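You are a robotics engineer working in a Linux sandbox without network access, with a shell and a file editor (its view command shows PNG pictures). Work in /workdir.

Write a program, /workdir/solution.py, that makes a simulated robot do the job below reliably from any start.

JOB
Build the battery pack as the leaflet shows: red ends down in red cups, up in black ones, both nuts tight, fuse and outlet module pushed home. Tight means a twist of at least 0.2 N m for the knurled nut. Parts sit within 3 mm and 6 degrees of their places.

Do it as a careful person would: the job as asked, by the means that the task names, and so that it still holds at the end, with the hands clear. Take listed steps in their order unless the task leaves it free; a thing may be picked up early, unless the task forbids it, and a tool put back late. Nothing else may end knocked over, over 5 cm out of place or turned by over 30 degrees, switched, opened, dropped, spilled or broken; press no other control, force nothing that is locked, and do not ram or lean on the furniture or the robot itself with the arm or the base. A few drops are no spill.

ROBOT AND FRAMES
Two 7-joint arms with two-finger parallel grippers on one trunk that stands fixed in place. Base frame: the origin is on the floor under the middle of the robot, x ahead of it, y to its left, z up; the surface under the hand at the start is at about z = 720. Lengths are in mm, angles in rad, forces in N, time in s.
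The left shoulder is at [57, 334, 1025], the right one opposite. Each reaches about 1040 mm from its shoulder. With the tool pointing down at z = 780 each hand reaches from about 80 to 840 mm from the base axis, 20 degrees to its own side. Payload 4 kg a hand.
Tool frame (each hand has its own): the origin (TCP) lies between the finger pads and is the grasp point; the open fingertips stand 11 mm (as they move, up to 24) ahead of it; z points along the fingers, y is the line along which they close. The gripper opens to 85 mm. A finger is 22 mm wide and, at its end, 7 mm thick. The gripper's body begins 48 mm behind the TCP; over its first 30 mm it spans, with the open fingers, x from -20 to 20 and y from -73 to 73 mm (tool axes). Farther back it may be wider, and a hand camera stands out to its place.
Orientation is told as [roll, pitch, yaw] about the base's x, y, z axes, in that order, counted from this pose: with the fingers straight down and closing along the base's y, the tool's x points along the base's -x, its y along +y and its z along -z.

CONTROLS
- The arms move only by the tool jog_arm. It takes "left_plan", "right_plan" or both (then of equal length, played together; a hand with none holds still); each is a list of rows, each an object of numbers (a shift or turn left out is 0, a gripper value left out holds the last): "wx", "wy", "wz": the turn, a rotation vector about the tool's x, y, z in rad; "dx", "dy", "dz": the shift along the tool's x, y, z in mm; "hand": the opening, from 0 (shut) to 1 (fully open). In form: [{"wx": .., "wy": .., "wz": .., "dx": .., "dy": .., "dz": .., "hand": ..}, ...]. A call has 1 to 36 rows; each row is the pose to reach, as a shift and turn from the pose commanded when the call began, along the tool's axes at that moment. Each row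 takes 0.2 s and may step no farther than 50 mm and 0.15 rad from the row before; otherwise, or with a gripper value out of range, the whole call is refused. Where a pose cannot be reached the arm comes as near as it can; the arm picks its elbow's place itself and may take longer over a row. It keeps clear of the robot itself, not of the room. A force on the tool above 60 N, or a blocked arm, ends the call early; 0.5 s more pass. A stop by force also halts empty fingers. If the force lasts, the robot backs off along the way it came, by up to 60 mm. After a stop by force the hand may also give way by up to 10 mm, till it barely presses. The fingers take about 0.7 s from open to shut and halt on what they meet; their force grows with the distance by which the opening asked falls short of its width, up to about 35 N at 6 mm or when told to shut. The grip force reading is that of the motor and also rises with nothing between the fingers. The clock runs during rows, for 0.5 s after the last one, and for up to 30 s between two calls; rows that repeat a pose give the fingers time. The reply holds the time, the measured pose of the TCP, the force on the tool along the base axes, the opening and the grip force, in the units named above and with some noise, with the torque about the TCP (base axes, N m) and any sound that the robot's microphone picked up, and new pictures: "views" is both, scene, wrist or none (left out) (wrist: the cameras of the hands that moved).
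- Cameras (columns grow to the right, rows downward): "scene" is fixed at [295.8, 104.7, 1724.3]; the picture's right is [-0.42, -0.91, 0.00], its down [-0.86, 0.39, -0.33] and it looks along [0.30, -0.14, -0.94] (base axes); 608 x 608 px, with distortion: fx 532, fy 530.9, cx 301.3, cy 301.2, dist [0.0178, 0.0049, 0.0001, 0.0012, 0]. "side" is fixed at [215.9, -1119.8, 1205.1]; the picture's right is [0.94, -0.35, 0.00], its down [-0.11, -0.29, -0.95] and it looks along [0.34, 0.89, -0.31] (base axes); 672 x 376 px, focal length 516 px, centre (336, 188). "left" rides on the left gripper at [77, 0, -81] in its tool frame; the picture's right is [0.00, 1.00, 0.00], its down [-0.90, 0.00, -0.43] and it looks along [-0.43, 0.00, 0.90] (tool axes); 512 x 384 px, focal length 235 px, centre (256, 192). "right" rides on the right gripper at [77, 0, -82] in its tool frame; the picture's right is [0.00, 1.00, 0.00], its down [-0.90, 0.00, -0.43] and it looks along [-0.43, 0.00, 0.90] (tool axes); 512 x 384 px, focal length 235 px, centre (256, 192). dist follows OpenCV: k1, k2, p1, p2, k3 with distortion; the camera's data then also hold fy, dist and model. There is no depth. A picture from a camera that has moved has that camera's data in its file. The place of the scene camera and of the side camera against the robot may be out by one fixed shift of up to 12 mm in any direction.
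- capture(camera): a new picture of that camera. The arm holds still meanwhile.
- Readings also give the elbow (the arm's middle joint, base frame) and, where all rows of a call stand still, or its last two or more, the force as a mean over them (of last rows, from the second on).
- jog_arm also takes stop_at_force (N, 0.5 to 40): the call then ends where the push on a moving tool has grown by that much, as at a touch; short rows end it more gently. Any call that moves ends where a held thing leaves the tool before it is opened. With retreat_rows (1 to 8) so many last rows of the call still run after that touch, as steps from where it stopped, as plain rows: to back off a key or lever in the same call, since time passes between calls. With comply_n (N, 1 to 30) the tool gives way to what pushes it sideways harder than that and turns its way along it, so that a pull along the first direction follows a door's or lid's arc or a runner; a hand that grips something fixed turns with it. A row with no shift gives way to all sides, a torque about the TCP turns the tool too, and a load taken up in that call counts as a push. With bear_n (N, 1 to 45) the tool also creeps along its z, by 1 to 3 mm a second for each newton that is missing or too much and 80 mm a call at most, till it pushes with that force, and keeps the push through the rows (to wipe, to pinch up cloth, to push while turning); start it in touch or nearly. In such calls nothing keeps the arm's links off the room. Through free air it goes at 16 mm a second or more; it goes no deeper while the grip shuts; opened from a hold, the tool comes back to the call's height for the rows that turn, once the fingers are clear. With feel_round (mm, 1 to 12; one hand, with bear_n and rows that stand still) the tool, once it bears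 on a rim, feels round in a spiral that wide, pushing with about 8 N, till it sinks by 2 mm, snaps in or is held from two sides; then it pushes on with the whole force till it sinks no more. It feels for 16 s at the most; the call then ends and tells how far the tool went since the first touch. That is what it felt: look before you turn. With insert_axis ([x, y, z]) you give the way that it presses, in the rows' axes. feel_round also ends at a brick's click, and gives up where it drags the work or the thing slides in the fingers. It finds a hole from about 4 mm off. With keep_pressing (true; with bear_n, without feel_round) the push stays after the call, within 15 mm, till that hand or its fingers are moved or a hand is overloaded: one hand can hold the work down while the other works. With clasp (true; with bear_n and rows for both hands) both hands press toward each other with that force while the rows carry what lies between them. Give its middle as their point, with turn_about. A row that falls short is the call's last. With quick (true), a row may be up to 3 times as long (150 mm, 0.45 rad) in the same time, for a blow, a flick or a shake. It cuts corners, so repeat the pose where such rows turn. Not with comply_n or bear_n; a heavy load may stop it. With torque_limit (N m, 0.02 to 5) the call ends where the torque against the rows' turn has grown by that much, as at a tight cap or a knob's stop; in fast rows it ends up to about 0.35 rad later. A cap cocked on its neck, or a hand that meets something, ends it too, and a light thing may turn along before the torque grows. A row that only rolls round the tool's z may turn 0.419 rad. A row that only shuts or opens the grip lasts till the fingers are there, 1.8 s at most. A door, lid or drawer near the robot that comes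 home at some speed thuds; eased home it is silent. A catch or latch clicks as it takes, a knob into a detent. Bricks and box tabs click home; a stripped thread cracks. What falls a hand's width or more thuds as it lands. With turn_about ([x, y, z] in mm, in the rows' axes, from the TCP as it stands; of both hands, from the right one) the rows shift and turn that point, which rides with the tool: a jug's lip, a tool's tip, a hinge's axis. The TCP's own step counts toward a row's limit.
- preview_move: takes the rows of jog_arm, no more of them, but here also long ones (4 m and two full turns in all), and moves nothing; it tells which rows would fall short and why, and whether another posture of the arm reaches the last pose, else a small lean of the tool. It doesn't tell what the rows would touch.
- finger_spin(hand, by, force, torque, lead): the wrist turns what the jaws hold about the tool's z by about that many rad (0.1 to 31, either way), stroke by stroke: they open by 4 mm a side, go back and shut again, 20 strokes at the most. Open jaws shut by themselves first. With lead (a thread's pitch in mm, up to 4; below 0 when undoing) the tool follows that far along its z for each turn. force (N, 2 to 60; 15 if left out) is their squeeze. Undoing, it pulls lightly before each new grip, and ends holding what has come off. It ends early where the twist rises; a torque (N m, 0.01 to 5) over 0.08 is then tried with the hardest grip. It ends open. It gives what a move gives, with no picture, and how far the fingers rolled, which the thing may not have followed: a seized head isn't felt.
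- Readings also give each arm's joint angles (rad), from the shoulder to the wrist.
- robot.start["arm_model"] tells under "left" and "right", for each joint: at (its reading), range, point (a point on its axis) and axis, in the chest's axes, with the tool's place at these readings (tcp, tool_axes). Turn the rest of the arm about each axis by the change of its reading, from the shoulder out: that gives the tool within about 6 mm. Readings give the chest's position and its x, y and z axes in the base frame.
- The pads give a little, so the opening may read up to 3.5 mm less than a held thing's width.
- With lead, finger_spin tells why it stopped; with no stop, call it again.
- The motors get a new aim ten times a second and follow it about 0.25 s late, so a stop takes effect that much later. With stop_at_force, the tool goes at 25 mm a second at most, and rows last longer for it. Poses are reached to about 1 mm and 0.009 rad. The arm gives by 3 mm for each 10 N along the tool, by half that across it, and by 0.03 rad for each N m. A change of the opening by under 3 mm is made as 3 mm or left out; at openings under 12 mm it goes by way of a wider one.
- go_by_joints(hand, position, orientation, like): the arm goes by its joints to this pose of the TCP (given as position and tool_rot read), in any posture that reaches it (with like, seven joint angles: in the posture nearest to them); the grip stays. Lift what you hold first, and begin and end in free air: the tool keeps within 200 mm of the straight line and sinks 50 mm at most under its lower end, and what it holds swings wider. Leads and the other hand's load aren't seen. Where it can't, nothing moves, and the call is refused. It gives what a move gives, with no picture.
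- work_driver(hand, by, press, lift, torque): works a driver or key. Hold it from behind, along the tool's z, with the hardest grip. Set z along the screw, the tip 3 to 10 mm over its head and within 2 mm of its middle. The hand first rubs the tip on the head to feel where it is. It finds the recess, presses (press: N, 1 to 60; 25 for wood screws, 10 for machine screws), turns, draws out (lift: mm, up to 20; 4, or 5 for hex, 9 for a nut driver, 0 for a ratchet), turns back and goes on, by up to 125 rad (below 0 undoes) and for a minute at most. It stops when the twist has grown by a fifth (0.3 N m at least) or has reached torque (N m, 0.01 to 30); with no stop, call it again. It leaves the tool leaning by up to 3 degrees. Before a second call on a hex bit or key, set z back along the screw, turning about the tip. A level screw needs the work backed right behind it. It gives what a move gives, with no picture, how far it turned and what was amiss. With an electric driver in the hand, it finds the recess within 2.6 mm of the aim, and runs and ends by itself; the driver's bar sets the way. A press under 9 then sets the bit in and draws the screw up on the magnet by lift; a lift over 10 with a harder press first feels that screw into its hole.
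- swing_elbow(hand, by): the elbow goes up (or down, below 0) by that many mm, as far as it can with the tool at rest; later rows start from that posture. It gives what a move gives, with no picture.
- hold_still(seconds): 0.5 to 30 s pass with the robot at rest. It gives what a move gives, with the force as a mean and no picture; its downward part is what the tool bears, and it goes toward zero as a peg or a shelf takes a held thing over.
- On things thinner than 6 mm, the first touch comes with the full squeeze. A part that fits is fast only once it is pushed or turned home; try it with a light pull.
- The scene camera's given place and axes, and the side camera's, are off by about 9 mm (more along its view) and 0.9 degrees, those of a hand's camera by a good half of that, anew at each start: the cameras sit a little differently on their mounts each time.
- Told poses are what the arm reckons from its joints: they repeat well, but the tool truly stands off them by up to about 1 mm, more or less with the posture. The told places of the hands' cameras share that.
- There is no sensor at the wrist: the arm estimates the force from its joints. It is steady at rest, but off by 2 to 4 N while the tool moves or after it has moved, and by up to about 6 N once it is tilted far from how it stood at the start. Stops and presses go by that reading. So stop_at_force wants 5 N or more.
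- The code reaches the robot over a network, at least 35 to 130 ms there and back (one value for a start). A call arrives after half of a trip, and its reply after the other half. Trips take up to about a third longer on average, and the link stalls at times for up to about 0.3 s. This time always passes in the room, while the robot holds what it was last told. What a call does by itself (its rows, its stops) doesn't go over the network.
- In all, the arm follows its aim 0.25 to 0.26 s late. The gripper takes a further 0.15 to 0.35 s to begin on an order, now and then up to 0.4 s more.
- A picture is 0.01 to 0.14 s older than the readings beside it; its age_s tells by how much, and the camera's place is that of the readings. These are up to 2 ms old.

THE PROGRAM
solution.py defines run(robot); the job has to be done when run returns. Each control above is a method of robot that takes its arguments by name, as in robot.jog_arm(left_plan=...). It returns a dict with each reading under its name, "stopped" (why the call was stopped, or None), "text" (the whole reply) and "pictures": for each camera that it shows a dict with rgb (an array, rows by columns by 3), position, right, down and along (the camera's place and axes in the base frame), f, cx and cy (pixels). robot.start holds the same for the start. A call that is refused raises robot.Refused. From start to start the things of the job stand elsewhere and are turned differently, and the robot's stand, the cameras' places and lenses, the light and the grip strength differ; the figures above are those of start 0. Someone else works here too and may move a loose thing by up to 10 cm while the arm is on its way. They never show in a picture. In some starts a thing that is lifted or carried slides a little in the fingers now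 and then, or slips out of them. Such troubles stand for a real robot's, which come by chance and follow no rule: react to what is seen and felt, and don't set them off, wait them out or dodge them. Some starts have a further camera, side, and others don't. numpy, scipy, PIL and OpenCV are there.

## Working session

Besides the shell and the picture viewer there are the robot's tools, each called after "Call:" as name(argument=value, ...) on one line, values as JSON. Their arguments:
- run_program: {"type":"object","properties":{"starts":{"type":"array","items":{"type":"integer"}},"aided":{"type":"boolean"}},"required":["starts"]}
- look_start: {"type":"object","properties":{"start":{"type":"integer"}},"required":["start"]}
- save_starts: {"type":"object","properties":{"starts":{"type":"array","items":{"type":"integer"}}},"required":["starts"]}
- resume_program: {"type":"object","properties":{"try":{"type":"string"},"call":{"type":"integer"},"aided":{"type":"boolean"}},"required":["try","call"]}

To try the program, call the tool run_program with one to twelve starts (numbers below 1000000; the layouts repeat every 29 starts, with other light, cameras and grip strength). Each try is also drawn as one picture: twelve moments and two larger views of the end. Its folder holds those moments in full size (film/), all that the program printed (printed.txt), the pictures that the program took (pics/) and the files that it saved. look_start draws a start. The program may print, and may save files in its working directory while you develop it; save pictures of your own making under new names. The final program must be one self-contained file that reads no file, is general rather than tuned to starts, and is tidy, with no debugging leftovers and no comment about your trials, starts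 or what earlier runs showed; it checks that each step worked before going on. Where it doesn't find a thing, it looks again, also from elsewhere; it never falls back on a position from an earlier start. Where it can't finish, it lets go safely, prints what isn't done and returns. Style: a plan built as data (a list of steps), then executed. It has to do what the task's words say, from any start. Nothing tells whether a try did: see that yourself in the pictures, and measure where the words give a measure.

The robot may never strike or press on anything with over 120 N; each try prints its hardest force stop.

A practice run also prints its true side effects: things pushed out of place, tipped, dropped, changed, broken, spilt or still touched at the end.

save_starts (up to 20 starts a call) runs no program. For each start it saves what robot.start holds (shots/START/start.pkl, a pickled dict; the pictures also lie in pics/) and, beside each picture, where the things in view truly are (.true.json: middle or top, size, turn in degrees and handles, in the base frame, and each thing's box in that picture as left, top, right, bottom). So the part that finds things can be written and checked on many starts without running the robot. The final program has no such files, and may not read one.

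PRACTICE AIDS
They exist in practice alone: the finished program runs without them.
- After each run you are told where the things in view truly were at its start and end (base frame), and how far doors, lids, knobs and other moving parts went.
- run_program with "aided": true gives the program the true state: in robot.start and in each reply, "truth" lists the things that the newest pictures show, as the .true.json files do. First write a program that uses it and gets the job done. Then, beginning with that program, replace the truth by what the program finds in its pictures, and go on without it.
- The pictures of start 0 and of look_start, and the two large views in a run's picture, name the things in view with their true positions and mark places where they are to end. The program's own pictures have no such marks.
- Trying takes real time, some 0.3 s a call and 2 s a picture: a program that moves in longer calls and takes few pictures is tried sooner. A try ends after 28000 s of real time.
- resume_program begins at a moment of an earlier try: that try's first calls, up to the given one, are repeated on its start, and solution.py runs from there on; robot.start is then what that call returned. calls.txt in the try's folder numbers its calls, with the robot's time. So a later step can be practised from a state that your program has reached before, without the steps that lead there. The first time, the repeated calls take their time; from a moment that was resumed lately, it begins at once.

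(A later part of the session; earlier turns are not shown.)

```bash
cd /workdir; wc -l src/*.py; ls dev; ls runs | tail -30
```

```text
   249 src/10_geometry.py
   187 src/20_shapes.py
   316 src/30_vision.py
   170 src/35_search.py
   348 src/40_scene.py
    60 src/45_relief.py
   297 src/50_arms.py
   299 src/60_routes.py
   406 src/70_work.py
    36 src/90_plan.py
  2368 total
S0.pkl
S1.pkl
S10.pkl
S11.pkl
S12.pkl
S13.pkl
S14.pkl
S15.pkl
S16.pkl
S17.pkl
S18.pkl
S19.pkl
S2.pkl
S20.pkl
S21.pkl
S22.pkl
S23.pkl
S24.pkl
S25.pkl
S3.pkl
S4.pkl
S5.pkl
S6.pkl
S7.pkl
S8.pkl
S9.pkl
all.py
bak
base.py
build.py
cal.py
cams4.pkl
e1.py
e2.py
e3.py
e4.py
e5.py
e50.py
e51.py
e52.py
e53.py
e54.py
e55.py
e56.py
e57.py
ed.py
endview.py
f.sh
fake.py
gs.py
kin.py
kin2.py
lg.sh
lib.py
m1.py
m2.py
m3.py
m4.py
meas.py
mock.py
mounts.pkl
o1.txt
o2.txt
prints.pkl
probe.py
scene0.pkl
scene1.pkl
scene13.pkl
scene14.pkl
scene16.pkl
scene17.pkl
scene2.pkl
scene21.pkl
scene3.pkl
scene4.pkl
scene8.pkl
scene9.pkl
sheet.py
sift.pkl
sift.py
st.py
t1.py
t10.py
t11.py
t12.py
t13.py
t14.py
t15.py
t16.py
t17.py
t18.py
t19.py
t2.py
t20.py
t21.py
t22.py
t23.py
t24.py
t3.py
t30.py
t31.py
t32.py
t33.py
t34.py
t35.py
t36.py
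t37.py
t38.py
t39.py
t4.py
t40.py
t41.py
t42.py
t43.py
t44.py
t45.py
t46.py
t47.py
t48.py
t49.py
t5.py
t50.py
t51.py
t52.py
t53.py
t6.py
t7.py
t8.py
t9.py
x1.py
x2.py
x3.py
x4.py
x5.py
x6.py
x7.py
x8.py
016_start49
017_start13
018_start52
018_start53
018_start54
018_start55
018_start56
018_start57
019_start61
019_start62
019_start63
019_start64
019_start65
019_start66
019_start67
019_start68
019_start69
019_start70
020_start71
020_start72
020_start73
020_start74
020_start75
020_start76
020_start77
020_start78
020_start79
020_start87
020_start88
020_start89
```

```bash
cd /workdir; cat src/70_work.py
```

```text
# ---------------------------------------------------------------------------
# The work: looking, fetching, passing, seating, and checking each of them.
# ---------------------------------------------------------------------------

# Stations of a hand camera: x and distance from the middle of the point that it looks at, heading and tilt.
# The second sweep is made only where the first one leaves something unfound; after trouble they are staggered.
SWEEPS = (
    ((620, 330, 180, 0), (660, 110, 225, -5), (740, 110, -25, 25), (760, 340, 0, 25), (570, 250, 0, 20), (690, 190, -90, 0)),
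    ((700, 480, -90, 0), (620, 80, -90, 0), (850, 140, -20, 35), (830, 420, 15, 35), (590, 470, 30, 15), (560, 100, -30, 10)),
)
STATION_ORDER = ((0, 1), (1, 0), (2, 3), (3, 2), (4, 5), (5, 4))
STAGGERS = (0, 35, -35)
UNSEEN_TABLE = [box(680, 0, 420, 1400, TABLE_HEIGHT, 850), box(980, 0, 160, 1400, TABLE_HEIGHT, 1020)]
TOUCH, PUSH = 7.0, 22.0
GIVE = 0.8
SEEN = 0.25
SEATED, PLUGGED, PLUG_GRIP = 4.0, 5.5, 11.5
THREAD, PITCH, TWIST, TIGHT = 5.5, 1.0, 0.33, 0.26
NUT_GRIP, NUT_OPENING = 3.5, 38
MOST_MOVES, MOST_TROUBLES, MOST_CHECKS, MOST_SPINS = 40, 9, 3, 7
AIMS = (0.5, 0.5, 0.6, 0.8, np.inf)


class Builder:
    """Carries out the steps of the plan."""

    def __init__(self, robot):
        self.body, self.scene = Body(robot), Scene()
        self.fitted, self.done, self.troubles, self.failures = {}, set(), 0, []
        self.stale, self.doubtful = True, False

    def relief(self, *but):
        return Relief(self.scene.solids(*but) or UNSEEN_TABLE)

    def seat(self, step):
        return self.scene.one(step.host).pose @ step.offset

    # -- Looking --

    def sweep(self, stations):
        """Views of the whole mat from both hands."""
        middle, views = (self.scene.mat.middle[1] if self.scene.mat else -50) + STAGGERS[self.troubles % 3], []
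        for pair in STATION_ORDER:
            goals = {}
            for arm, station in zip(self.body.arms, pair):
                x, y, heading, tilt = stations[station]
                point = np.array([x, middle + arm.side * y, TABLE_HEIGHT + MAT_THICKNESS])
                goals[arm] = arm.looking_at(point, 330, facing(arm.side * heading, tilt)), FULL_OPENING
            self.body.travel(goals, self.relief())
            for arm in self.body.arms:
                views.append(self.body.look(arm))
                views[-1].cover_hand(arm.load.solids if arm.load else ())
        return views

    def take_stock(self):
        views, held = [], [arm.load for arm in self.body.arms if arm.load]
        for stations in SWEEPS:
            views += self.sweep(stations)
            self.scene.take_in(views, held)
            if not self.scene.missing(PARTS, held):
                break
        if not self.scene.pack:
            raise Trouble("the base was not found")
        self.stale = False

    def glance(self, arm, things):
        """One picture, which sets right the poses of the hand, its load and some things."""
        view, hiding = self.body.look(arm), []
        view.error.pose = np.eye(4) if things else arm.error
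        if arm.load:
            (score, arm.load.pose), (slid_score, _) = self.scene.fit_load([view], arm.load)
            if slid_score > score + 0.1 + 0.12 * arm.checks or score < SEEN and not arm.checks:
                raise Trouble(f"the {arm.load.shape.name} may have slid in the fingers")
            hiding = moved(view.hand, arm.load.solids)
        if things:
            if self.scene.follow(view, things, hiding) < SEEN:
                self.stale = True
                raise Trouble(f"the {things[0].shape.name} is not where it was")
            arm.error = view.error.pose
        return view

    def examine(self, arm):
        """Shows a load to the other hand's camera, to learn how it lies in the fingers."""
        other, load = self.body.other(arm), arm.load
        arm.error = other.error = np.eye(4)
        shown, attitude = shift(620, arm.side * 20, 960) @ facing(arm.side * 30, 0), facing(arm.side * 75, 72)
        eye = apply(shown, load.middle) - apply(attitude, other.told_mount[:3, 3] + (170 + load.shape.radius / 2) * (Z - X / 8))
        self.body.travel({arm: (shown, None), other: (pose(eye) @ attitude, FULL_OPENING)}, self.relief())
        (score, place), slid = self.scene.fit_load([self.body.look(arm), self.body.look(other)], load)
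        if slid[0] > score + 0.04:
            score, place = slid
        load.pose = load.gripped = place
        arm.checks += 1
        if score < SEEN or arm.checks > MOST_CHECKS:
            self.shed(arm)

    # -- Handling --

    def take_hold(self, arm, thing, place, width):
        """Shuts a hand on a part that is at a place."""
        self.body.grip(arm, 0)
        if not width - 5 < arm.opening < width + 2.5:
            self.body.grip(arm, max(width, arm.opening) + 8)
            raise Trouble(f"the fingers did not shut on the {thing.shape.name}")
        thing.pose = thing.gripped = squared(thing.shape, inv(arm.tool) @ place, width)
        arm.load, arm.width, arm.checks = thing, width, 0

    def let_go(self, arm, place):
        """Opens a hand as far as there is room, leaves its part at a place, and rises."""
        thing, arm.load = arm.load, None
        self.body.grip(arm, arm.width + self.relief().slack(arm.tool, arm.width, 14))
        thing.pose, thing.askew = place, False
        self.scene.things.append(thing)
        self.body.rise(arm, 6, 20, 42)
        return thing

    def sink(self, arm, level, force=TOUCH):
        """Goes straight down till the hand pushes with a force, or would at a level. Returns its height over that."""
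        depths, whole = [0.0], arm.target[2, 3] - level + force * GIVE
        while depths[-1] < whole:
            depths.append(min(depths[-1] + (5 if 6 < depths[-1] < whole - 22 and force == TOUCH else 2), whole))
        self.body.play({arm: [shift(z=-depth) @ arm.target for depth in depths[1:] or depths]}, stop_at_force=force)
        height = arm.tool[2, 3] - level
        if gap(arm.aim, arm.told)[0] > 3:
            self.body.play({arm: [shift(z=-1) @ arm.tool]})
        return height

    def shed(self, arm):
        """Puts down a load on a free spot by touch, however it lies in the fingers."""
        shape, attitude = arm.load.shape, aligning(arm.target[:3, 2], -Z) @ pose(axes=arm.target[:3, :3])
        lowest = pose(free_spots(self.body, self.scene, shape)[0] + fingertip(arm.opening) * Z) @ attitude
        self.body.travel({arm: (arm.within_reach(shift(z=2 * shape.radius) @ lowest), None)}, self.relief())
        self.sink(arm, lowest[2, 3])
        arm.load, self.stale = None, True
        self.body.grip(arm, min(arm.opening + 14, FULL_OPENING))

    def creep(self, arm, path):
        """Goes through row poses as far as nothing is in the way. Returns whether the hand got within 2 mm of the end."""
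        reply = self.body.play({arm: [arm.within_reach(tool) for tool in path]}, stop_at_force=10)
        return not reply["stopped"] or arm.tool[2, 3] < path[-1][2, 3] + 2

    def approach(self, move, opening):
        """Looks at a move's thing from just over it. Returns the way down to it, or None if it lies otherwise than thought."""
        arm, thing, planned = move.arm, move.thing, move.thing.pose
        rise = self.relief().excess(move.tool[None], arm.bulk(opening), 12)[0] + 18
        self.body.travel({arm: (shift(z=rise) @ move.tool, opening)}, self.relief())
        view = self.glance(arm, [thing])
        if not self.troubles and next(self.scene.gone(view), None):
            raise Trouble("something has been moved")
        if self.scene.turn_round(view, thing):
            return None
        if thing.shape.fold == ROUND:
            thing.pose = pose(thing.pose[:3, 3]) @ aligning(planned[:3, 2], thing.pose[:3, 2]) @ pose(axes=planned[:3, :3])
        tool = thing.pose @ inv(planned) @ move.tool
        return stretch(arm.target, shift(z=rise - 6) @ tool, 10) + [shift(z=z) @ tool for z in (*np.arange(rise - 14, 6, -8), 3, 0)]

    def fetch(self, move, step):
        arm, thing = move.arm, move.thing
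        path = self.approach(move, min(move.width + self.relief(thing).slack(move.tool, move.width, 20), FULL_OPENING))
        if path:
            if not self.creep(arm, path):
                raise Trouble(f"the fingers met something on the way to the {thing.shape.name}")
            self.take_hold(arm, thing, thing.pose, move.width)
            self.scene.things.remove(thing)

    def push(self, move, step):
        arm, path = move.arm, self.approach(move, 40)
        if path:
            self.body.grip(arm, 0)
            self.stale = True
            self.failures.append((arm, move.tool))
            if self.creep(arm, path):
                self.body.glide(arm, move.taking @ arm.target, 3, stop_at_force=14)
                self.body.glide(arm, pose(-2 * unit(move.taking[:3, 3])) @ arm.target)
            self.body.rise(arm, 6, 20, 42)

    def hand_over(self, move, step):
        giver, taker, planned = move.arm, self.body.other(move.arm), move.arm.load.pose
        opening, taker.error = min(move.width + 16, FULL_OPENING), np.eye(4)
        self.body.travel({giver: (move.tool, None), taker: (move.tool @ move.taking @ shift(z=-STANDOFF), opening)}, self.relief())
        self.glance(giver, [])
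        offered, views = Thing(step.shape, giver.tool @ giver.load.pose), [self.body.look(taker)]
        goal = offered.pose @ inv(planned) @ move.taking
        self.body.glide(taker, goal @ shift(z=-24))
        try:
            if self.body.glide(taker, goal, 8, stop_at_force=10)["stopped"]:
                raise Trouble("the hands did not meet well")
            views.append(self.body.look(taker))
            fingers = Solids(moved(giver.tool, gripper(giver.opening)))
            traces = [Trace(view, offered, fingers) for view in views]
            adjust(traces, [Freedom([offered], pose(offered.middle), OFFERED)], [3, 2, 1.5])
            self.take_hold(taker, giver.load, offered.pose, move.width)
        except Trouble:
            self.body.glide(taker, goal @ shift(z=-STANDOFF))
            raise
        giver.load = None
        self.body.grip(giver, min(giver.width + 12, FULL_OPENING))
        self.body.glide(giver, giver.target @ shift(z=-STANDOFF))

    def park(self, move, step):
        arm, planned = move.arm, move.arm.load.pose
        self.body.travel({arm: (shift(z=16) @ move.tool, None)}, self.relief())
        self.glance(arm, [])
        tool = move.tool @ planned @ inv(arm.load.pose)
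        self.body.glide(arm, shift(z=6) @ tool)
        if self.sink(arm, tool[2, 3]) > SEATED:
            self.stale = True
            raise Trouble("something is in the way on the mat")
        self.glance(arm, [self.let_go(arm, move.tool @ planned)])

    def deliver(self, move, step):
        arm = move.arm
        twin = inv(self.seat(step)) @ move.tool @ arm.load.pose

        def over(height):
            return shift(z=height) @ self.seat(step) @ twin @ inv(arm.load.pose)

        def lower(path):
            if not self.creep(arm, path):
                self.stale = True
                raise Trouble(f"something is in the way of the {step.shape.name}")

        low, foot = step.entry + 3, apply(self.seat(step), step.shape.hull)[:, 2].min()
        high = max(self.relief().excess(move.tool[None], arm.bulk(arm.opening), 16)[0] + 14, low + 8, CRUISE + 10 - foot)
        covering = step.shape in LARGE_PARTS
        self.body.travel({arm: (shift(-70 * covering) @ over(high), None)}, self.relief())
        self.glance(arm, self.scene.pack)
        lower(stretch(arm.target, over(high), 25) + stretch(over(high), over(low + 3), 5) + [over(low)])
        for near_enough in AIMS:
            self.glance(arm, [] if covering else self.scene.pack)
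            arm.aim = arm.told
            if self.miss(arm, over(0)) < near_enough:
                break
            self.body.play({arm: stretch(arm.target, over(low + 3), 20) + [over(low + 1.5), over(low)]})
        step.insert(self, arm, step, over(0)[2, 3])
        self.adopt(self.let_go(arm, self.seat(step)), step)
        self.confirm(arm, step)

    @staticmethod
    def miss(arm, tool):
        """How far, sideways, the underside of the load is from where it would be at a tool pose."""
        hull = apply(arm.load.pose, arm.load.shape.hull)
        now, then = apply(arm.tool, hull), apply(tool, hull)
        return norm((now - then)[then[:, 2] < then[:, 2].min() + 1, :2], axis=1).max()

    def in_seat(self, thing, step):
        """Whether a thing is in a step's seat, or farther down its thread than that."""
        seat = self.seat(step)
        place = shift(z=np.clip(apply(seat, thing.shape.middle)[2] - thing.middle[2], 0, THREAD)) @ thing.pose
        return any(np.less(gap(place, twin), (2.5, 7)).all() for twin in seat @ step.shape.twins)

    def adopt(self, thing, step):
        self.scene.join(thing, self.scene.one(step.host).seat @ step.offset)
        self.fitted[step.name] = thing

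    def confirm(self, arm, step):
        """Looks whether a step's part is in its seat; if not, it counts as loose again."""
        if self.scene.bears_out(self.glance(arm, self.scene.pack), self.fitted[step.name], True) is False:
            self.scene.pack.remove(self.fitted.pop(step.name))
            raise Trouble(f"the {step.shape.name} is not seen in its place")

    # -- Ways to bring a part home; `level` is the height of the hand when the part is there --

    def feel_round(self, arm, level):
        """Feels for the hole with a part that bears on a rim, and lowers it. Returns its height over its seat."""
        self.body.play({arm: [arm.target]}, bear_n=8, feel_round=3, insert_axis=(-arm.tool[2, :3]).tolist())
        return self.sink(arm, level)

    def slide_home(self, arm, step, level):
        if self.sink(arm, level) > SEATED and self.feel_round(arm, level) > SEATED:
            raise Trouble(f"the {step.shape.name} does not go down")

    def set_on_thread(self, arm, step, level):
        height = self.sink(arm, level)
        if height < -SEATED:
            arm.load.pose = arm.load.gripped = arm.load.pose @ about(NUT.middle, UPSIDE_DOWN)
            raise Trouble("the nut does not take the thread this way up")
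        if height > SEATED:
            self.slide_home(arm, step, level)

    def plug_in(self, arm, step, level):
        if self.sink(arm, level) < PLUG_GRIP and self.sink(arm, level, PUSH) < PLUGGED:
            return
        if self.feel_round(arm, level) > PLUG_GRIP or self.sink(arm, level, PUSH) > PLUGGED:
            raise Trouble(f"the {step.shape.name} does not go in")

    # -- Ways to make a part fast once it is in --

    def hover(self, step, height, opening):
        """Brings the hand that reaches it best over a step's part, pointing at a spot on that part's axis.

        Returns the arm, and its pose with the fingertips at that spot.
        """
        def pointing(attitude):
            tips = apply(self.fitted[step.name].pose, height * Z)
            return pose(tips, attitude[:3, :3]) @ shift(z=-fingertip(opening))

        options = []
        for arm, heading in itertools.product(self.body.arms, range(0, 360, 30)):
            tool = pointing(arm.within_reach(shift(z=3) @ pointing(facing(heading, 0))))
            cost = arm.strain(tool) + angle(tool[:3, 2], -Z) / 2 + gap(arm.tool, tool)[0] / 1000
            options.append((cost + self.relief().crowding(shift(z=3)[None] @ tool, opening)[0].clip(0, 9), arm, tool))
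        _, arm, tool = min(options, key=lambda option: option[0])
        self.body.travel({arm: (shift(z=24) @ tool, opening)}, self.relief())
        self.glance(arm, self.scene.pack)
        self.body.play({arm: [arm.within_reach(shift(z=z) @ pointing(tool)) for z in (20, 16, 13)]})
        return arm, pointing(tool)

    def press_home(self, step):
        arm, tool = self.hover(step, step.shape.high[2], 0)
        self.sink(arm, tool[2, 3])
        height = self.sink(arm, tool[2, 3], PUSH + 8)
        self.body.rise(arm, 6, 20, 42)
        self.confirm(arm, step)
        if height > SEATED:
            raise Trouble(f"the {step.shape.name} stands proud")

    def gauge(self, arm, nut):
        """Looks how high on its rod a nut is, and returns its height over the board."""
        self.scene.sound(self.glance(arm, self.scene.pack), nut, BOARD_TOP + np.arange(-1, THREAD + 3, 0.25))
        return nut.seat[2, 3] - BOARD_TOP

    def tighten(self, step):
        nut = self.fitted[step.name]
        arm, tool = self.hover(step, NUT_GRIP, NUT_OPENING)
        tool = shift(z=BOARD_TOP - nut.seat[2, 3] + min(self.gauge(arm, nut), THREAD)) @ tool
        self.body.play({arm: [shift(z=z) @ tool for z in (9, 5, 2, 0)]}, stop_at_force=10)
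        for _ in range(MOST_SPINS):
            why = self.body.work(arm, "finger_spin", by=31, force=15, torque=TWIST, lead=PITCH)["stopped"] or ""
            if why:
                break
            upright = aligning(arm.tool[:3, 2], tool[:3, 2]) @ pose(axes=arm.tool[:3, :3])
            self.body.glide(arm, shift(*tool[:2, 3], arm.tool[2, 3]) @ upright)
        self.body.rise(arm, 5, 14)
        height = self.gauge(arm, nut)
        self.body.rise(arm, 28)
        self.confirm(arm, step)
        slipping = re.search(r"at about ([\d.]+) N m", why)
        if height > 2.5 or not (float(slipping[1]) >= TIGHT if slipping else "torque" in why):
            raise Trouble("the nut is not tight")

    # -- One step --

    def advance(self, step):
        """Makes the next move toward the end of a step."""
        if self.doubtful and self.body.holder:
            self.examine(self.body.holder)
        self.doubtful = False
        if self.stale:
            self.take_stock()
        if step.name in self.fitted:
            if step.secure:
                step.secure(self, step)
            self.done.add(step.name)
            return
        things = [thing for thing in self.scene.loose if thing.shape is step.shape]
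        for thing in things:
            if self.in_seat(thing, step):
                return self.adopt(thing, step)
        if not things and not self.body.holder:
            raise Trouble(f"no {step.shape.name} was found")
        move = Router(self.body, self.scene, step, self.seat(step), self.failures).next_move(things)
        if move is NO_MOVE:
            if self.body.holder:
                self.shed(self.body.holder)
            raise Trouble(f"no way was found to fit the {step.shape.name}")
        try:
            getattr(self, move.kind)(move, step)
        except Trouble:
            self.failures.append((move.arm, move.taking if move.kind == "hand_over" else move.tool))
            if move.thing in self.scene.loose and self.troubles:
                self.scene.things.remove(move.thing)
            raise

    def recover(self):
        """After trouble the hands rise; a part that is still held is to be examined, else all is looked over anew."""
        for arm in self.body.arms:
            with contextlib.suppress(Trouble):
                if arm.tool[2, 3] < 930:
                    self.body.rise(arm, 8, 25, 50)
        self.doubtful, self.stale = True, self.stale or not self.body.holder

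    def carry_out(self, step):
        """Returns whether the step got done."""
        self.troubles, self.failures = 0, []
        for _ in range(MOST_MOVES):
            try:
                self.advance(step)
            except Trouble as trouble:
                print(f"{step.name}: {trouble}")
                self.troubles += 1
                self.recover()
            if step.name in self.done or self.troubles == MOST_TROUBLES:
                break
        return step.name in self.done

    def stand_clear(self):
        """Puts down what is still held, and takes the hands away from the work."""
        for arm in self.body.arms:
            with contextlib.suppress(Trouble):
                if arm.load:
                    self.shed(arm)
        with contextlib.suppress(Trouble):
            self.body.travel({arm: (arm.rest, None) for arm in self.body.arms}, self.relief())
```

```bash
cd /workdir; cat src/90_plan.py
```

```text
# ---------------------------------------------------------------------------
# The plan, in the leaflet's order. A step has its part, the thing and the pose
# in which that has its seat, the way down from first touch to seat, how it is
# put in, how it is made fast afterwards, and how far the hand may lean.
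# ---------------------------------------------------------------------------

Step = namedtuple("Step", "name shape host offset entry insert secure most_lean", defaults=(Builder.slide_home, None, 90))

PLAN = [
    *(Step(f"cell {i + 1}, red end up", CELL, BASE, shift(x, y, 9.7), 12.8)
      for i, (x, y, colour) in enumerate(CUPS) if colour == "black"),
    *(Step(f"cell {i + 1}, red end down", CELL, BASE, shift(x, y, 74.7) @ UPSIDE_DOWN, 12.8)
      for i, (x, y, colour) in enumerate(CUPS) if colour == "red"),
    *(Step(f"sleeve {i + 1}", SLEEVE, BASE, shift(0, y, 9.7), ROD_TOP - 9.7) for i, y in enumerate(RODS)),
    Step("holder", HOLDER, BASE, shift(0, 0, 64.7), ROD_TOP - 64.7),
    Step("red link", RED_LINK, HOLDER, shift(0, 40.5, 10), 14),
    Step("black link", BLACK_LINK, HOLDER, shift(0, -40.5, 10), 14),
    Step("blue link", BLUE_LINK, HOLDER, shift(0, 0, 10), 14),
    Step("board", BOARD, BASE, shift(0, 0, 84.7), ROD_TOP - 84.7),
    *(Step(f"nut {i + 1}", NUT, BASE, shift(0, y, BOARD_TOP + THREAD), ROD_TOP - BOARD_TOP - THREAD,
           Builder.set_on_thread, Builder.tighten, most_lean=7)
      for i, y in enumerate(RODS)),
    Step("fuse", FUSE, BOARD, pose(FUSE_SOCKET), 16.5, Builder.plug_in, Builder.press_home),
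    Step("outlet module", OUTLET, BOARD, pose(OUTLET_SOCKET), 9.7, Builder.plug_in, Builder.press_home),
]


def run(robot):
    builder = Builder(robot)
    for index, step in enumerate(PLAN):
        if not builder.carry_out(step):
            print("Not done:", "; ".join(step.name for step in PLAN[index:]))
            break
    builder.stand_clear()
```

```bash
cd /workdir; cat src/40_scene.py
```

```text
# ---------------------------------------------------------------------------
# The scene: where everything is, as far as the pictures have shown it.
# ---------------------------------------------------------------------------

LEAFLET = Shape("leaflet", [box(1, 0, 2, 420, 0, 297, "white")], step=20)
LARGE_PARTS = (BASE, HOLDER, BOARD)
COLOURED_PARTS = (CELL,) * 8 + (RED_LINK, BLUE_LINK, BLACK_LINK, FUSE)
PALE_PARTS = (SLEEVE, SLEEVE, NUT, NUT, OUTLET)
PARTS = LARGE_PARTS + COLOURED_PARTS + PALE_PARTS
STAND_HEIGHT = 8.0
CREDIBLE, SURE = 0.4, 0.5
HALF_TURNS = [turn(axis, 180) for axis in (X, Y, Z)]
QUARTER_TURNS = [pose(axes=axes) for axes in Rotation.create_group("O").as_matrix()]
VIEW_ERROR = np.array([0.6, 0.6, 0.4, 0.04, 0.04, 0.04])
FLAT, LOOSE, PLAY = (4, 4, 0, 0, 0, 10), (4, 4, 4, 6, 6, 10), (0.25, 0.25, 0.1, 0.1, 0.1, 0.15)
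GRIPPED, SLID = (0.4, 0.5, 0.25, 0.3, 0.6, 0.4), (2, 0.5, 2, 0.3, 3, 0.4)
OFFERED, ARM_TO_ARM = (1.5, 1.5, 1.5, 0.4, 0.4, 0.4), (0.8, 0.8, 0.8, 0.1, 0.1, 0.1)


def sight_fingers(mount, views):
    """Shifts a camera on its mount until the hand's pads lie where its pictures show them."""
    traces = [Trace(view, Thing(pad_outlines(view.opening)), carried_along=True) for view in views]
    for spans in ((either_way(12, 1.5), either_way(12, 1), either_way(24, 1.5)), (either_way(2, 0.5),) * 3):
        trials = motions(np.eye(4), *spans, [0], [0], [0])
        scores = sum(trace.rate(trace.view.tool @ trials @ inv(trace.view.tool)) for trace in traces[:2])
        mount.pose = inv(trials[scores.argmax()]) @ mount.pose
    adjust(traces, [Freedom([mount], mount.pose, [5, 5, 5, 0.05, 0.05, 0.05])], [2, 1.5])
    for view in views:
        view.cover_hand()
    return traces


def fit(thing, views, others, flat):
    """Fits a guess to the views, `flat` on its floor or in any attitude. Returns its merit, and notes its evidence."""
    shape, thing.evidence = thing.shape, 0.0
    traces = traces_of(thing, views, others, 4)
    if not traces:
        return 0.0
    near, swing = either_way(3, 1.5), np.degrees(2 / shape.radius) * np.arange(-2, 3)
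    climb(thing, traces, motions(pose(thing.middle), either_way(10, 2.5), either_way(10, 2.5), [0], [0], [0], [0]))
    upright = shape.fold == ROUND and abs(thing.pose[2, 2]) > 0.95
    climb(thing, traces, motions(pose(thing.middle), near, near, [0] if flat else near, [0], [0], [0] if upright else swing))
    if not flat:
        climb(thing, traces, motions(pose(thing.middle), [0], [0], near, 1.5 * swing, 1.5 * swing, [0]))
    freedom = Freedom([thing], pose(thing.middle), FLAT if flat else LOOSE)
    adjust(traces, [freedom], [3, 2, 2])
    traces = traces_of(thing, views, others, 4)
    adjust(traces, [freedom], [1.5])
    score = merit(agreement(traces))
    thing.evidence = (score - CREDIBLE / 2) * sum(len(trace.rows) for trace in traces)
    return score * (len(traces) > 1 or flat)


class Scene:
    """The mat, the leaflet and the parts whose places are known."""

    def __init__(self):
        self.mat, self.fixtures, self.things, self.pack = None, [], [], []
        self.first_views, self.first_solids = [], []

    def solids(self, *but):
        return self.fixtures + [solid for thing in self.things if thing not in but for solid in thing.solids]

    @property
    def loose(self):
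        return [thing for thing in self.things if thing not in self.pack]

    def one(self, shape):
        return next((thing for thing in self.things if thing.shape is shape), None)

    def over_pack(self, thing):
        """Whether a thing lies on the pack, or leans over its base."""
        hull = apply(inv(self.pack[0].pose) @ thing.pose, thing.shape.hull)
        return (np.abs(hull[:, :2]) < BASE.high[:2] - 3).all(1).any()

    def floor(self, points):
        """The height of the mat or the table under some points. On the robot's side, both end together."""
        local = apply(inv(self.mat.pose), points)[..., :2]
        return TABLE_HEIGHT * (local[..., 0] > MAT.low[0] - 4) + MAT_THICKNESS * (np.abs(local) < MAT.high[:2] + 4).all(-1)

    @staticmethod
    def find_mat(views):
        for guess, *_ in Volume(views, (400, -700, 732), (950, 700, 732), 6).guesses(MAT, 1):
            mat = Thing(MAT, shift(z=TABLE_HEIGHT - guess[2, 3]) @ guess @ turn(Z, 0 if guess[0, 0] > 0 else 180))
            for across, along, swing in ((18, 0, 3), (0, 210, 0), (9, 9, 1.5), (0, 120, 0), (6, 6, 1)):
                traces = traces_of(mat, views, None, len(views))
                climb(mat, traces, motions(
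                    mat.pose, either_way(across, 3), either_way(along, 3), [0], [0], [0], either_way(swing, 0.5)))
            return mat
        return None

    def find_leaflet(self, views):
        """The solids of the leaflet, which leans back from its foot behind the mat."""
        edge, middle = self.mat.middle[0] + MAT.high[0], self.mat.middle[1]
        volume = Volume(views, (edge + 10, middle - 550, 720.5), (edge + 320, middle + 550, 720.5), 2.5)
        for foot, *_ in volume.guesses(LEAFLET_FOOT, 1):
            foot = foot @ turn(Z, 0 if foot[0, 0] > 0 else 180) @ shift(-4)
            leaflet = Thing(LEAFLET, foot @ turn(Y, 22))
            traces = traces_of(leaflet, views, None, 10)
            for spans in ((4, 0, 9, 1), (0, 40, 6, 0), (3, 4, 3, 0.5)):
                ahead, along, lean, swing = map(either_way, spans, (1, 2, 1.5, 0.5))
                climb(leaflet, traces, motions(foot, ahead, along, [0], [0], lean, swing))
            adjust(traces, [Freedom([leaflet], foot, [3, 10, 0, 0, 5, 1])], [5, 4, 3, 2])
            levels = np.r_[0:40:4, 40:301:13]
            return moved(leaflet.pose, [box(10, 0, 20, 424, low, high) for low, high in zip(levels, levels[1:])])
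        return []

    def calibrate(self, views, pad_traces, rounds):
        """Fits the errors of the views, the things and, given traces of the pads, the cameras' mounts to one another.

        Each round is a reach in pixels and the share of its usual error that a view may have.
        """
        traces = [trace for thing in [self.mat] + self.things for trace in traces_of(
            thing, views, Solids(self.solids(thing)[len(self.fixtures):]), 12 if thing.shape.radius > 60 else 4)]
        mounts = {trace.view.mount for trace in pad_traces}
        freedoms = [Freedom([mount], mount.pose, [3, 3, 3, 0.6, 0.6, 0.6]) for mount in mounts]
        groups = [[thing] for thing in [self.mat] + self.loose] + [self.pack] * bool(self.pack)
        freedoms += [Freedom(group, pose(group[0].middle), LOOSE if group[0].askew else FLAT) for group in groups]
        for reach, share in rounds:
            errors = [Freedom([view.error], np.eye(4), share * VIEW_ERROR, view.error.pose) for view in views]
            adjust(traces + pad_traces, freedoms + errors, [reach])

    def missing(self, shapes, held=()):
        left = list(shapes)
        for thing in self.things + list(held):
            if thing.shape in left:
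                left.remove(thing.shape)
        return left

    def detect(self, views, shapes, guesses, enough):
        """Adds those of the shapes that the views bear out well enough, and returns the others.

        Each guess is a shape, some poses for it at one place, and whether they lie flat on the floor.
        """
        others, found, wanted = Solids(self.solids()), [], list(shapes)
        for shape, group, flat in guesses:
            things = [Thing(shape, place) for place in group]
            for ways in ([],) if flat else (HALF_TURNS if shape in LARGE_PARTS else QUARTER_TURNS, [], []):
                scores = {thing: fit(thing, views, others, flat) for thing in things}
                things.sort(key=lambda thing: -scores[thing] if flat else -thing.evidence * self.could_rest(thing))
                things[5:] = [Thing(shape, things[0].pose @ about(shape.body.centres[0], way)) for way in ways]
            found.append((scores[things[0]], flat, things[0]))
        for score, flat, thing in sorted(found, key=lambda entry: -entry[0] - 0.1 * entry[1]):
            if thing.shape in wanted and score > CREDIBLE / 2:
                others, loose = Solids(self.solids()), Thing(thing.shape, thing.pose)
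                better = fit(loose, views, others, False)
                thing.askew = not flat or better > score + 0.1 and self.propped(loose)
                if thing.askew:
                    score, thing.pose = better, loose.pose
                if score > enough and self.could_rest(thing):
                    wanted.remove(thing.shape)
                    self.things.append(thing)
        return wanted

    def could_rest(self, thing):
        """Whether a thing lies on something, but keeps out of the table and the known things, save what it may plug into."""
        hull, known = apply(thing.pose, thing.shape.hull), Solids(self.solids())
        height = hull[:, 2].min() - TABLE_HEIGHT
        closed = Solids(self.solids(*self.pack) + [base.solids[0] for base in self.pack[:1]])
        room = min(height, closed.distance(hull).min(), known.distance(thing.middle[None])[0])
        return room > -4 and min(height, known.distance(hull).min()) < 3 + STAND_HEIGHT * (thing.shape in LARGE_PARTS)

    def propped(self, thing):
        """Whether it could be resting on more than one floor."""
        hull = apply(thing.pose, thing.shape.hull)
        edge = np.abs(np.abs(apply(inv(self.mat.pose), hull)[:, :2]) - MAT.high[:2]).min()
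        return edge < 3 or Solids(self.solids(thing)[1:]).distance(hull).min() < 3

    def volume(self, views, wide, top):
        """The space over the table in voxels, less what the first views showed there beside the parts."""
        x, y, _ = self.mat.middle
        block = (x - 182, y - wide, 723), (x + 270, y + wide, top), 3.5
        volume = Volume(views, *block, self.solids()[1:], self.floor)
        if self.first_views:
            volume.values = cv2.subtract(volume.values, Volume(self.first_views, *block, self.first_solids, self.floor).values)
        return volume

    def seek(self, views, shapes):
        """Looks for shapes as they would lie flat near the mat; then for those still missing farther, higher and askew."""
        for spare, thorough in ((1, False), (10, False), (4, True)):
            if not shapes:
                break
            volume, guesses = self.volume(views, *((620, 880) if thorough else (480, 779))), []
            for shape in dict.fromkeys(shapes):
                places, flat = shapes.count(shape) + spare, shape not in LARGE_PARTS
                if flat or not thorough:
                    guesses += [(shape, group, flat) for group in volume.guesses(shape, places, self.floor if flat else None)]
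                if thorough:
                    guesses += [(shape, group, False) for group in volume.tumbled(shape, places)]
            shapes = self.detect(views, shapes, guesses, CREDIBLE if thorough else SURE)

    def level(self, thing):
        """Sets a thing that was fitted in any attitude flat on the mat or on a stand, if it all but lies so."""
        place = about(thing.pose[:3, 3], aligning(thing.pose[:3, 2], Z)) @ thing.pose
        for rise in self.floor(thing.middle) + np.array([0, STAND_HEIGHT]) - place[2, 3]:
            if abs(rise) < 2.5 and angle(thing.pose[:3, 2], Z) < 1.5:
                thing.pose, thing.askew = shift(z=rise) @ place, False

    def set_up(self, views):
        """Finds the mat and the leaflet. Returns the traces of the pads, by which the cameras' mounts are fitted."""
        pad_traces = [trace for mount in {view.mount for view in views}
                      for trace in sight_fingers(mount, [view for view in views if view.mount is mount])]
        self.mat = self.find_mat(views)
        if self.mat:
            self.calibrate(views, pad_traces, [(5, 0.02), (5, 0.02), (4, 0.05), (3, 0.1)])
            self.fixtures = self.mat.solids + self.find_leaflet(views)
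        return pad_traces

    def review(self, views):
        """Forgets the loose things that new views do not bear out, and finds the pack again."""
        self.calibrate(views, [], [(3, 0.4), (2, 0.5)])
        for thing in self.loose:
            if fit(thing, views, Solids(self.solids(thing)), not thing.askew) < CREDIBLE:
                self.things.remove(thing)
        if self.pack:
            base = self.pack[0]
            whole = Shape("pack", [solid for thing in self.pack for solid in moved(thing.seat, thing.shape.solids)], fold=1, step=6)
            others, found = Solids(self.solids(*self.pack)), [Thing(whole, base.pose)]
            scores = [fit(found[0], views, others, True)]
            if scores[0] < CREDIBLE:
                volume = Volume(views, base.middle - [230, 230, 53], base.middle + [230, 230, 70], 4, others.items[1:], self.floor)
                found += [Thing(whole, guess) for group in volume.guesses(whole, 2, self.floor) for guess in group]
                scores += [fit(guess, views, others, True) for guess in found[1:]]
            base.pose = found[int(np.argmax(scores))].pose
            self.tidy_pack()

    def take_in(self, views, held):
        """Builds or renews the scene from views of the whole mat. The parts in the hands are not sought."""
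        pad_traces = []
        if self.mat:
            self.review(views)
        else:
            pad_traces = self.set_up(views)
        if not self.mat:
            return
        if self.missing(LARGE_PARTS, held):
            self.seek(views, self.missing(LARGE_PARTS, held))
            self.calibrate(views, pad_traces, [(4, 0.05), (3, 0.1), (3, 0.2), (2, 0.4)])
            for thing in self.loose:
                if thing.shape in LARGE_PARTS and thing.askew:
                    self.level(thing)
                    if not thing.askew and thing.pose[2, 3] > self.floor(thing.middle) + 4:
                        self.fixtures += moved(shift(z=-STAND_HEIGHT) @ thing.pose, [box(0, 0, 50, 140, 0, 7.5, "wood")])
        if not self.pack and self.one(BASE):
            self.join(self.one(BASE), np.eye(4))
        for shapes in (COLOURED_PARTS, PALE_PARTS):
            self.seek(views, self.missing(shapes, held))
        self.calibrate(views, pad_traces, [(2, 0.4), (2, 0.5), (1.5, 0.5)])
        if not self.first_views and not self.missing(PARTS, held):
            self.first_views, self.first_solids = list(views), self.solids()[1:]

    def join(self, thing, seat):
        """Makes a thing a part of the pack, at a pose in the frame of the pack's base."""
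        thing.seat = seat
        self.pack.append(thing)

    def tidy_pack(self):
        for thing in self.pack[1:]:
            thing.pose = self.pack[0].pose @ thing.seat

    def follow(self, view, things, hiding=()):
        """Corrects the pose of some things, as one but for their play, from a new view. Returns its merit."""
        def traces():
            made = [Trace(view, thing, Solids(self.solids(thing) + list(hiding))) for thing in things]
            return [trace for trace in made if len(trace.rows) >= 10]

        self.tidy_pack()
        frame, seen = pose(np.mean([thing.middle for thing in things], 0)), traces()
        if not seen:
            return 0.0
        near, swing = either_way(6, 1.5), either_way(2, 1) * 40 / max(40, things[0].shape.radius)
        trials = motions(frame, near, near, [0], [0], [0], swing)
        scores = sum(len(trace.rows) * trace.rate(trials) for trace in seen)
        if scores.max() > 1.15 * scores[len(scores) // 2]:
            for thing in things:
                thing.pose = trials[scores.argmax()] @ thing.pose
            seen = traces()
        freedoms = [Freedom([view.error], np.eye(4), VIEW_ERROR), Freedom(things, frame, LOOSE if things[0].askew else FLAT)]
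        freedoms += [Freedom([thing], pose(thing.middle), PLAY) for thing in things[1:]]
        adjust(seen, freedoms, [3, 2, 1.5, 1.5])
        return merit(np.average([trace.agreement() for trace in seen], 0, [len(trace.rows) for trace in seen]))

    def turn_round(self, view, thing):
        """Gives a thing half a turn if a close view clearly speaks for that. Returns whether it did."""
        options = []
        for place in [thing.pose] + [thing.pose @ about(thing.shape.middle, way) for way in HALF_TURNS]:
            thing.pose = place
            score = merit(Trace(view, thing, Solids(self.solids(thing))).agreement())
            options.append((score - 0.12 * bool(options), place))
        thing.pose = max(options, key=lambda option: option[0])[1]
        return thing.pose is not options[0][1]

    def sound(self, view, thing, heights):
        """Seats a thing of the pack at that one of some heights over the base's foot which a view bears out best."""
        rises = np.array([shift(z=height - thing.seat[2, 3]) for height in heights])
        thing.seat = rises[Trace(view, thing, Solids(self.solids(thing))).rate(rises).argmax()] @ thing.seat
        self.tidy_pack()

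    def fit_load(self, views, load):
        """Fits a held part to the view of its own hand, and to any from the other hand.

        Returns a merit and a pose in the tool frame for each of two cases: it lies as it was gripped, or it has slid.
        """
        hand, opening, outside = views[0].hand, views[0].opening, views[1:]
        frame, gripped = hand @ shift(z=fingertip(opening) - 8), hand @ load.gripped
        others = Solids(self.solids() + moved(hand, gripper(opening)[:11] if outside else []))

        def traces(guess):
            for view in views:
                trace = Trace(view, guess, others)
                if len(trace.rows) >= 8:
                    yield trace

        def settle(start, spread):
            guess = Thing(load.shape, start)
            errors = [Freedom([view.error], np.eye(4), ARM_TO_ARM) for view in outside]
            adjust(list(traces(guess)), [Freedom([guess], frame, spread)] + errors, [2 + len(outside), 1.5, 1.5])
            score = sum(merit(trace.agreement()) for trace in traces(guess)) / len(views)
            for view in outside:
                view.error.pose = np.eye(4)
            return score, inv(hand) @ guess.pose

        spans = either_way(10, 1), [0], either_way(12, 1), [0], either_way(20, 2), [0]
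        slides, trials, slid = grid(*spans) / [8, 1, 12, 1, 12, 1], motions(frame, *spans), []
        ratings = sum(trace.rate(trials) for trace in traces(Thing(load.shape, gripped))) * (1 - 0.1 * norm(slides, axis=1))
        for _ in range(3 * len(views)):
            i = ratings.argmax()
            ratings[norm(slides - slides[i], axis=1) < 0.3] = 0
            score, place = settle(trials[i] @ gripped, SLID)
            slid.append((score - 0.05 * norm(slides[i]), place))
        return settle(gripped, GRIPPED), max(slid, key=lambda case: case[0])

    def bears_out(self, view, thing, exactly):
        """Whether a view shows a thing where it is thought to be, exactly or roughly; None where it cannot tell."""
        trace = Trace(view, thing, Solids(self.solids(thing)))
        if trace.share < 0.4 or len(trace.rows) < 15:
            return None
        edges, colours = trace.agreement()
        return bool(edges > 0.27 if exactly else merit((edges, colours)) > 0.12 or colours > 0.6)

    def gone(self, view):
        """The loose things that a view should show well, and does not."""
        for thing in self.loose:
            local = apply(inv(view.frame), thing.middle)
            if norm(local) < 330 and local[2] > 0.7 * norm(local) and self.bears_out(view, thing, False) is False:
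                yield thing
```

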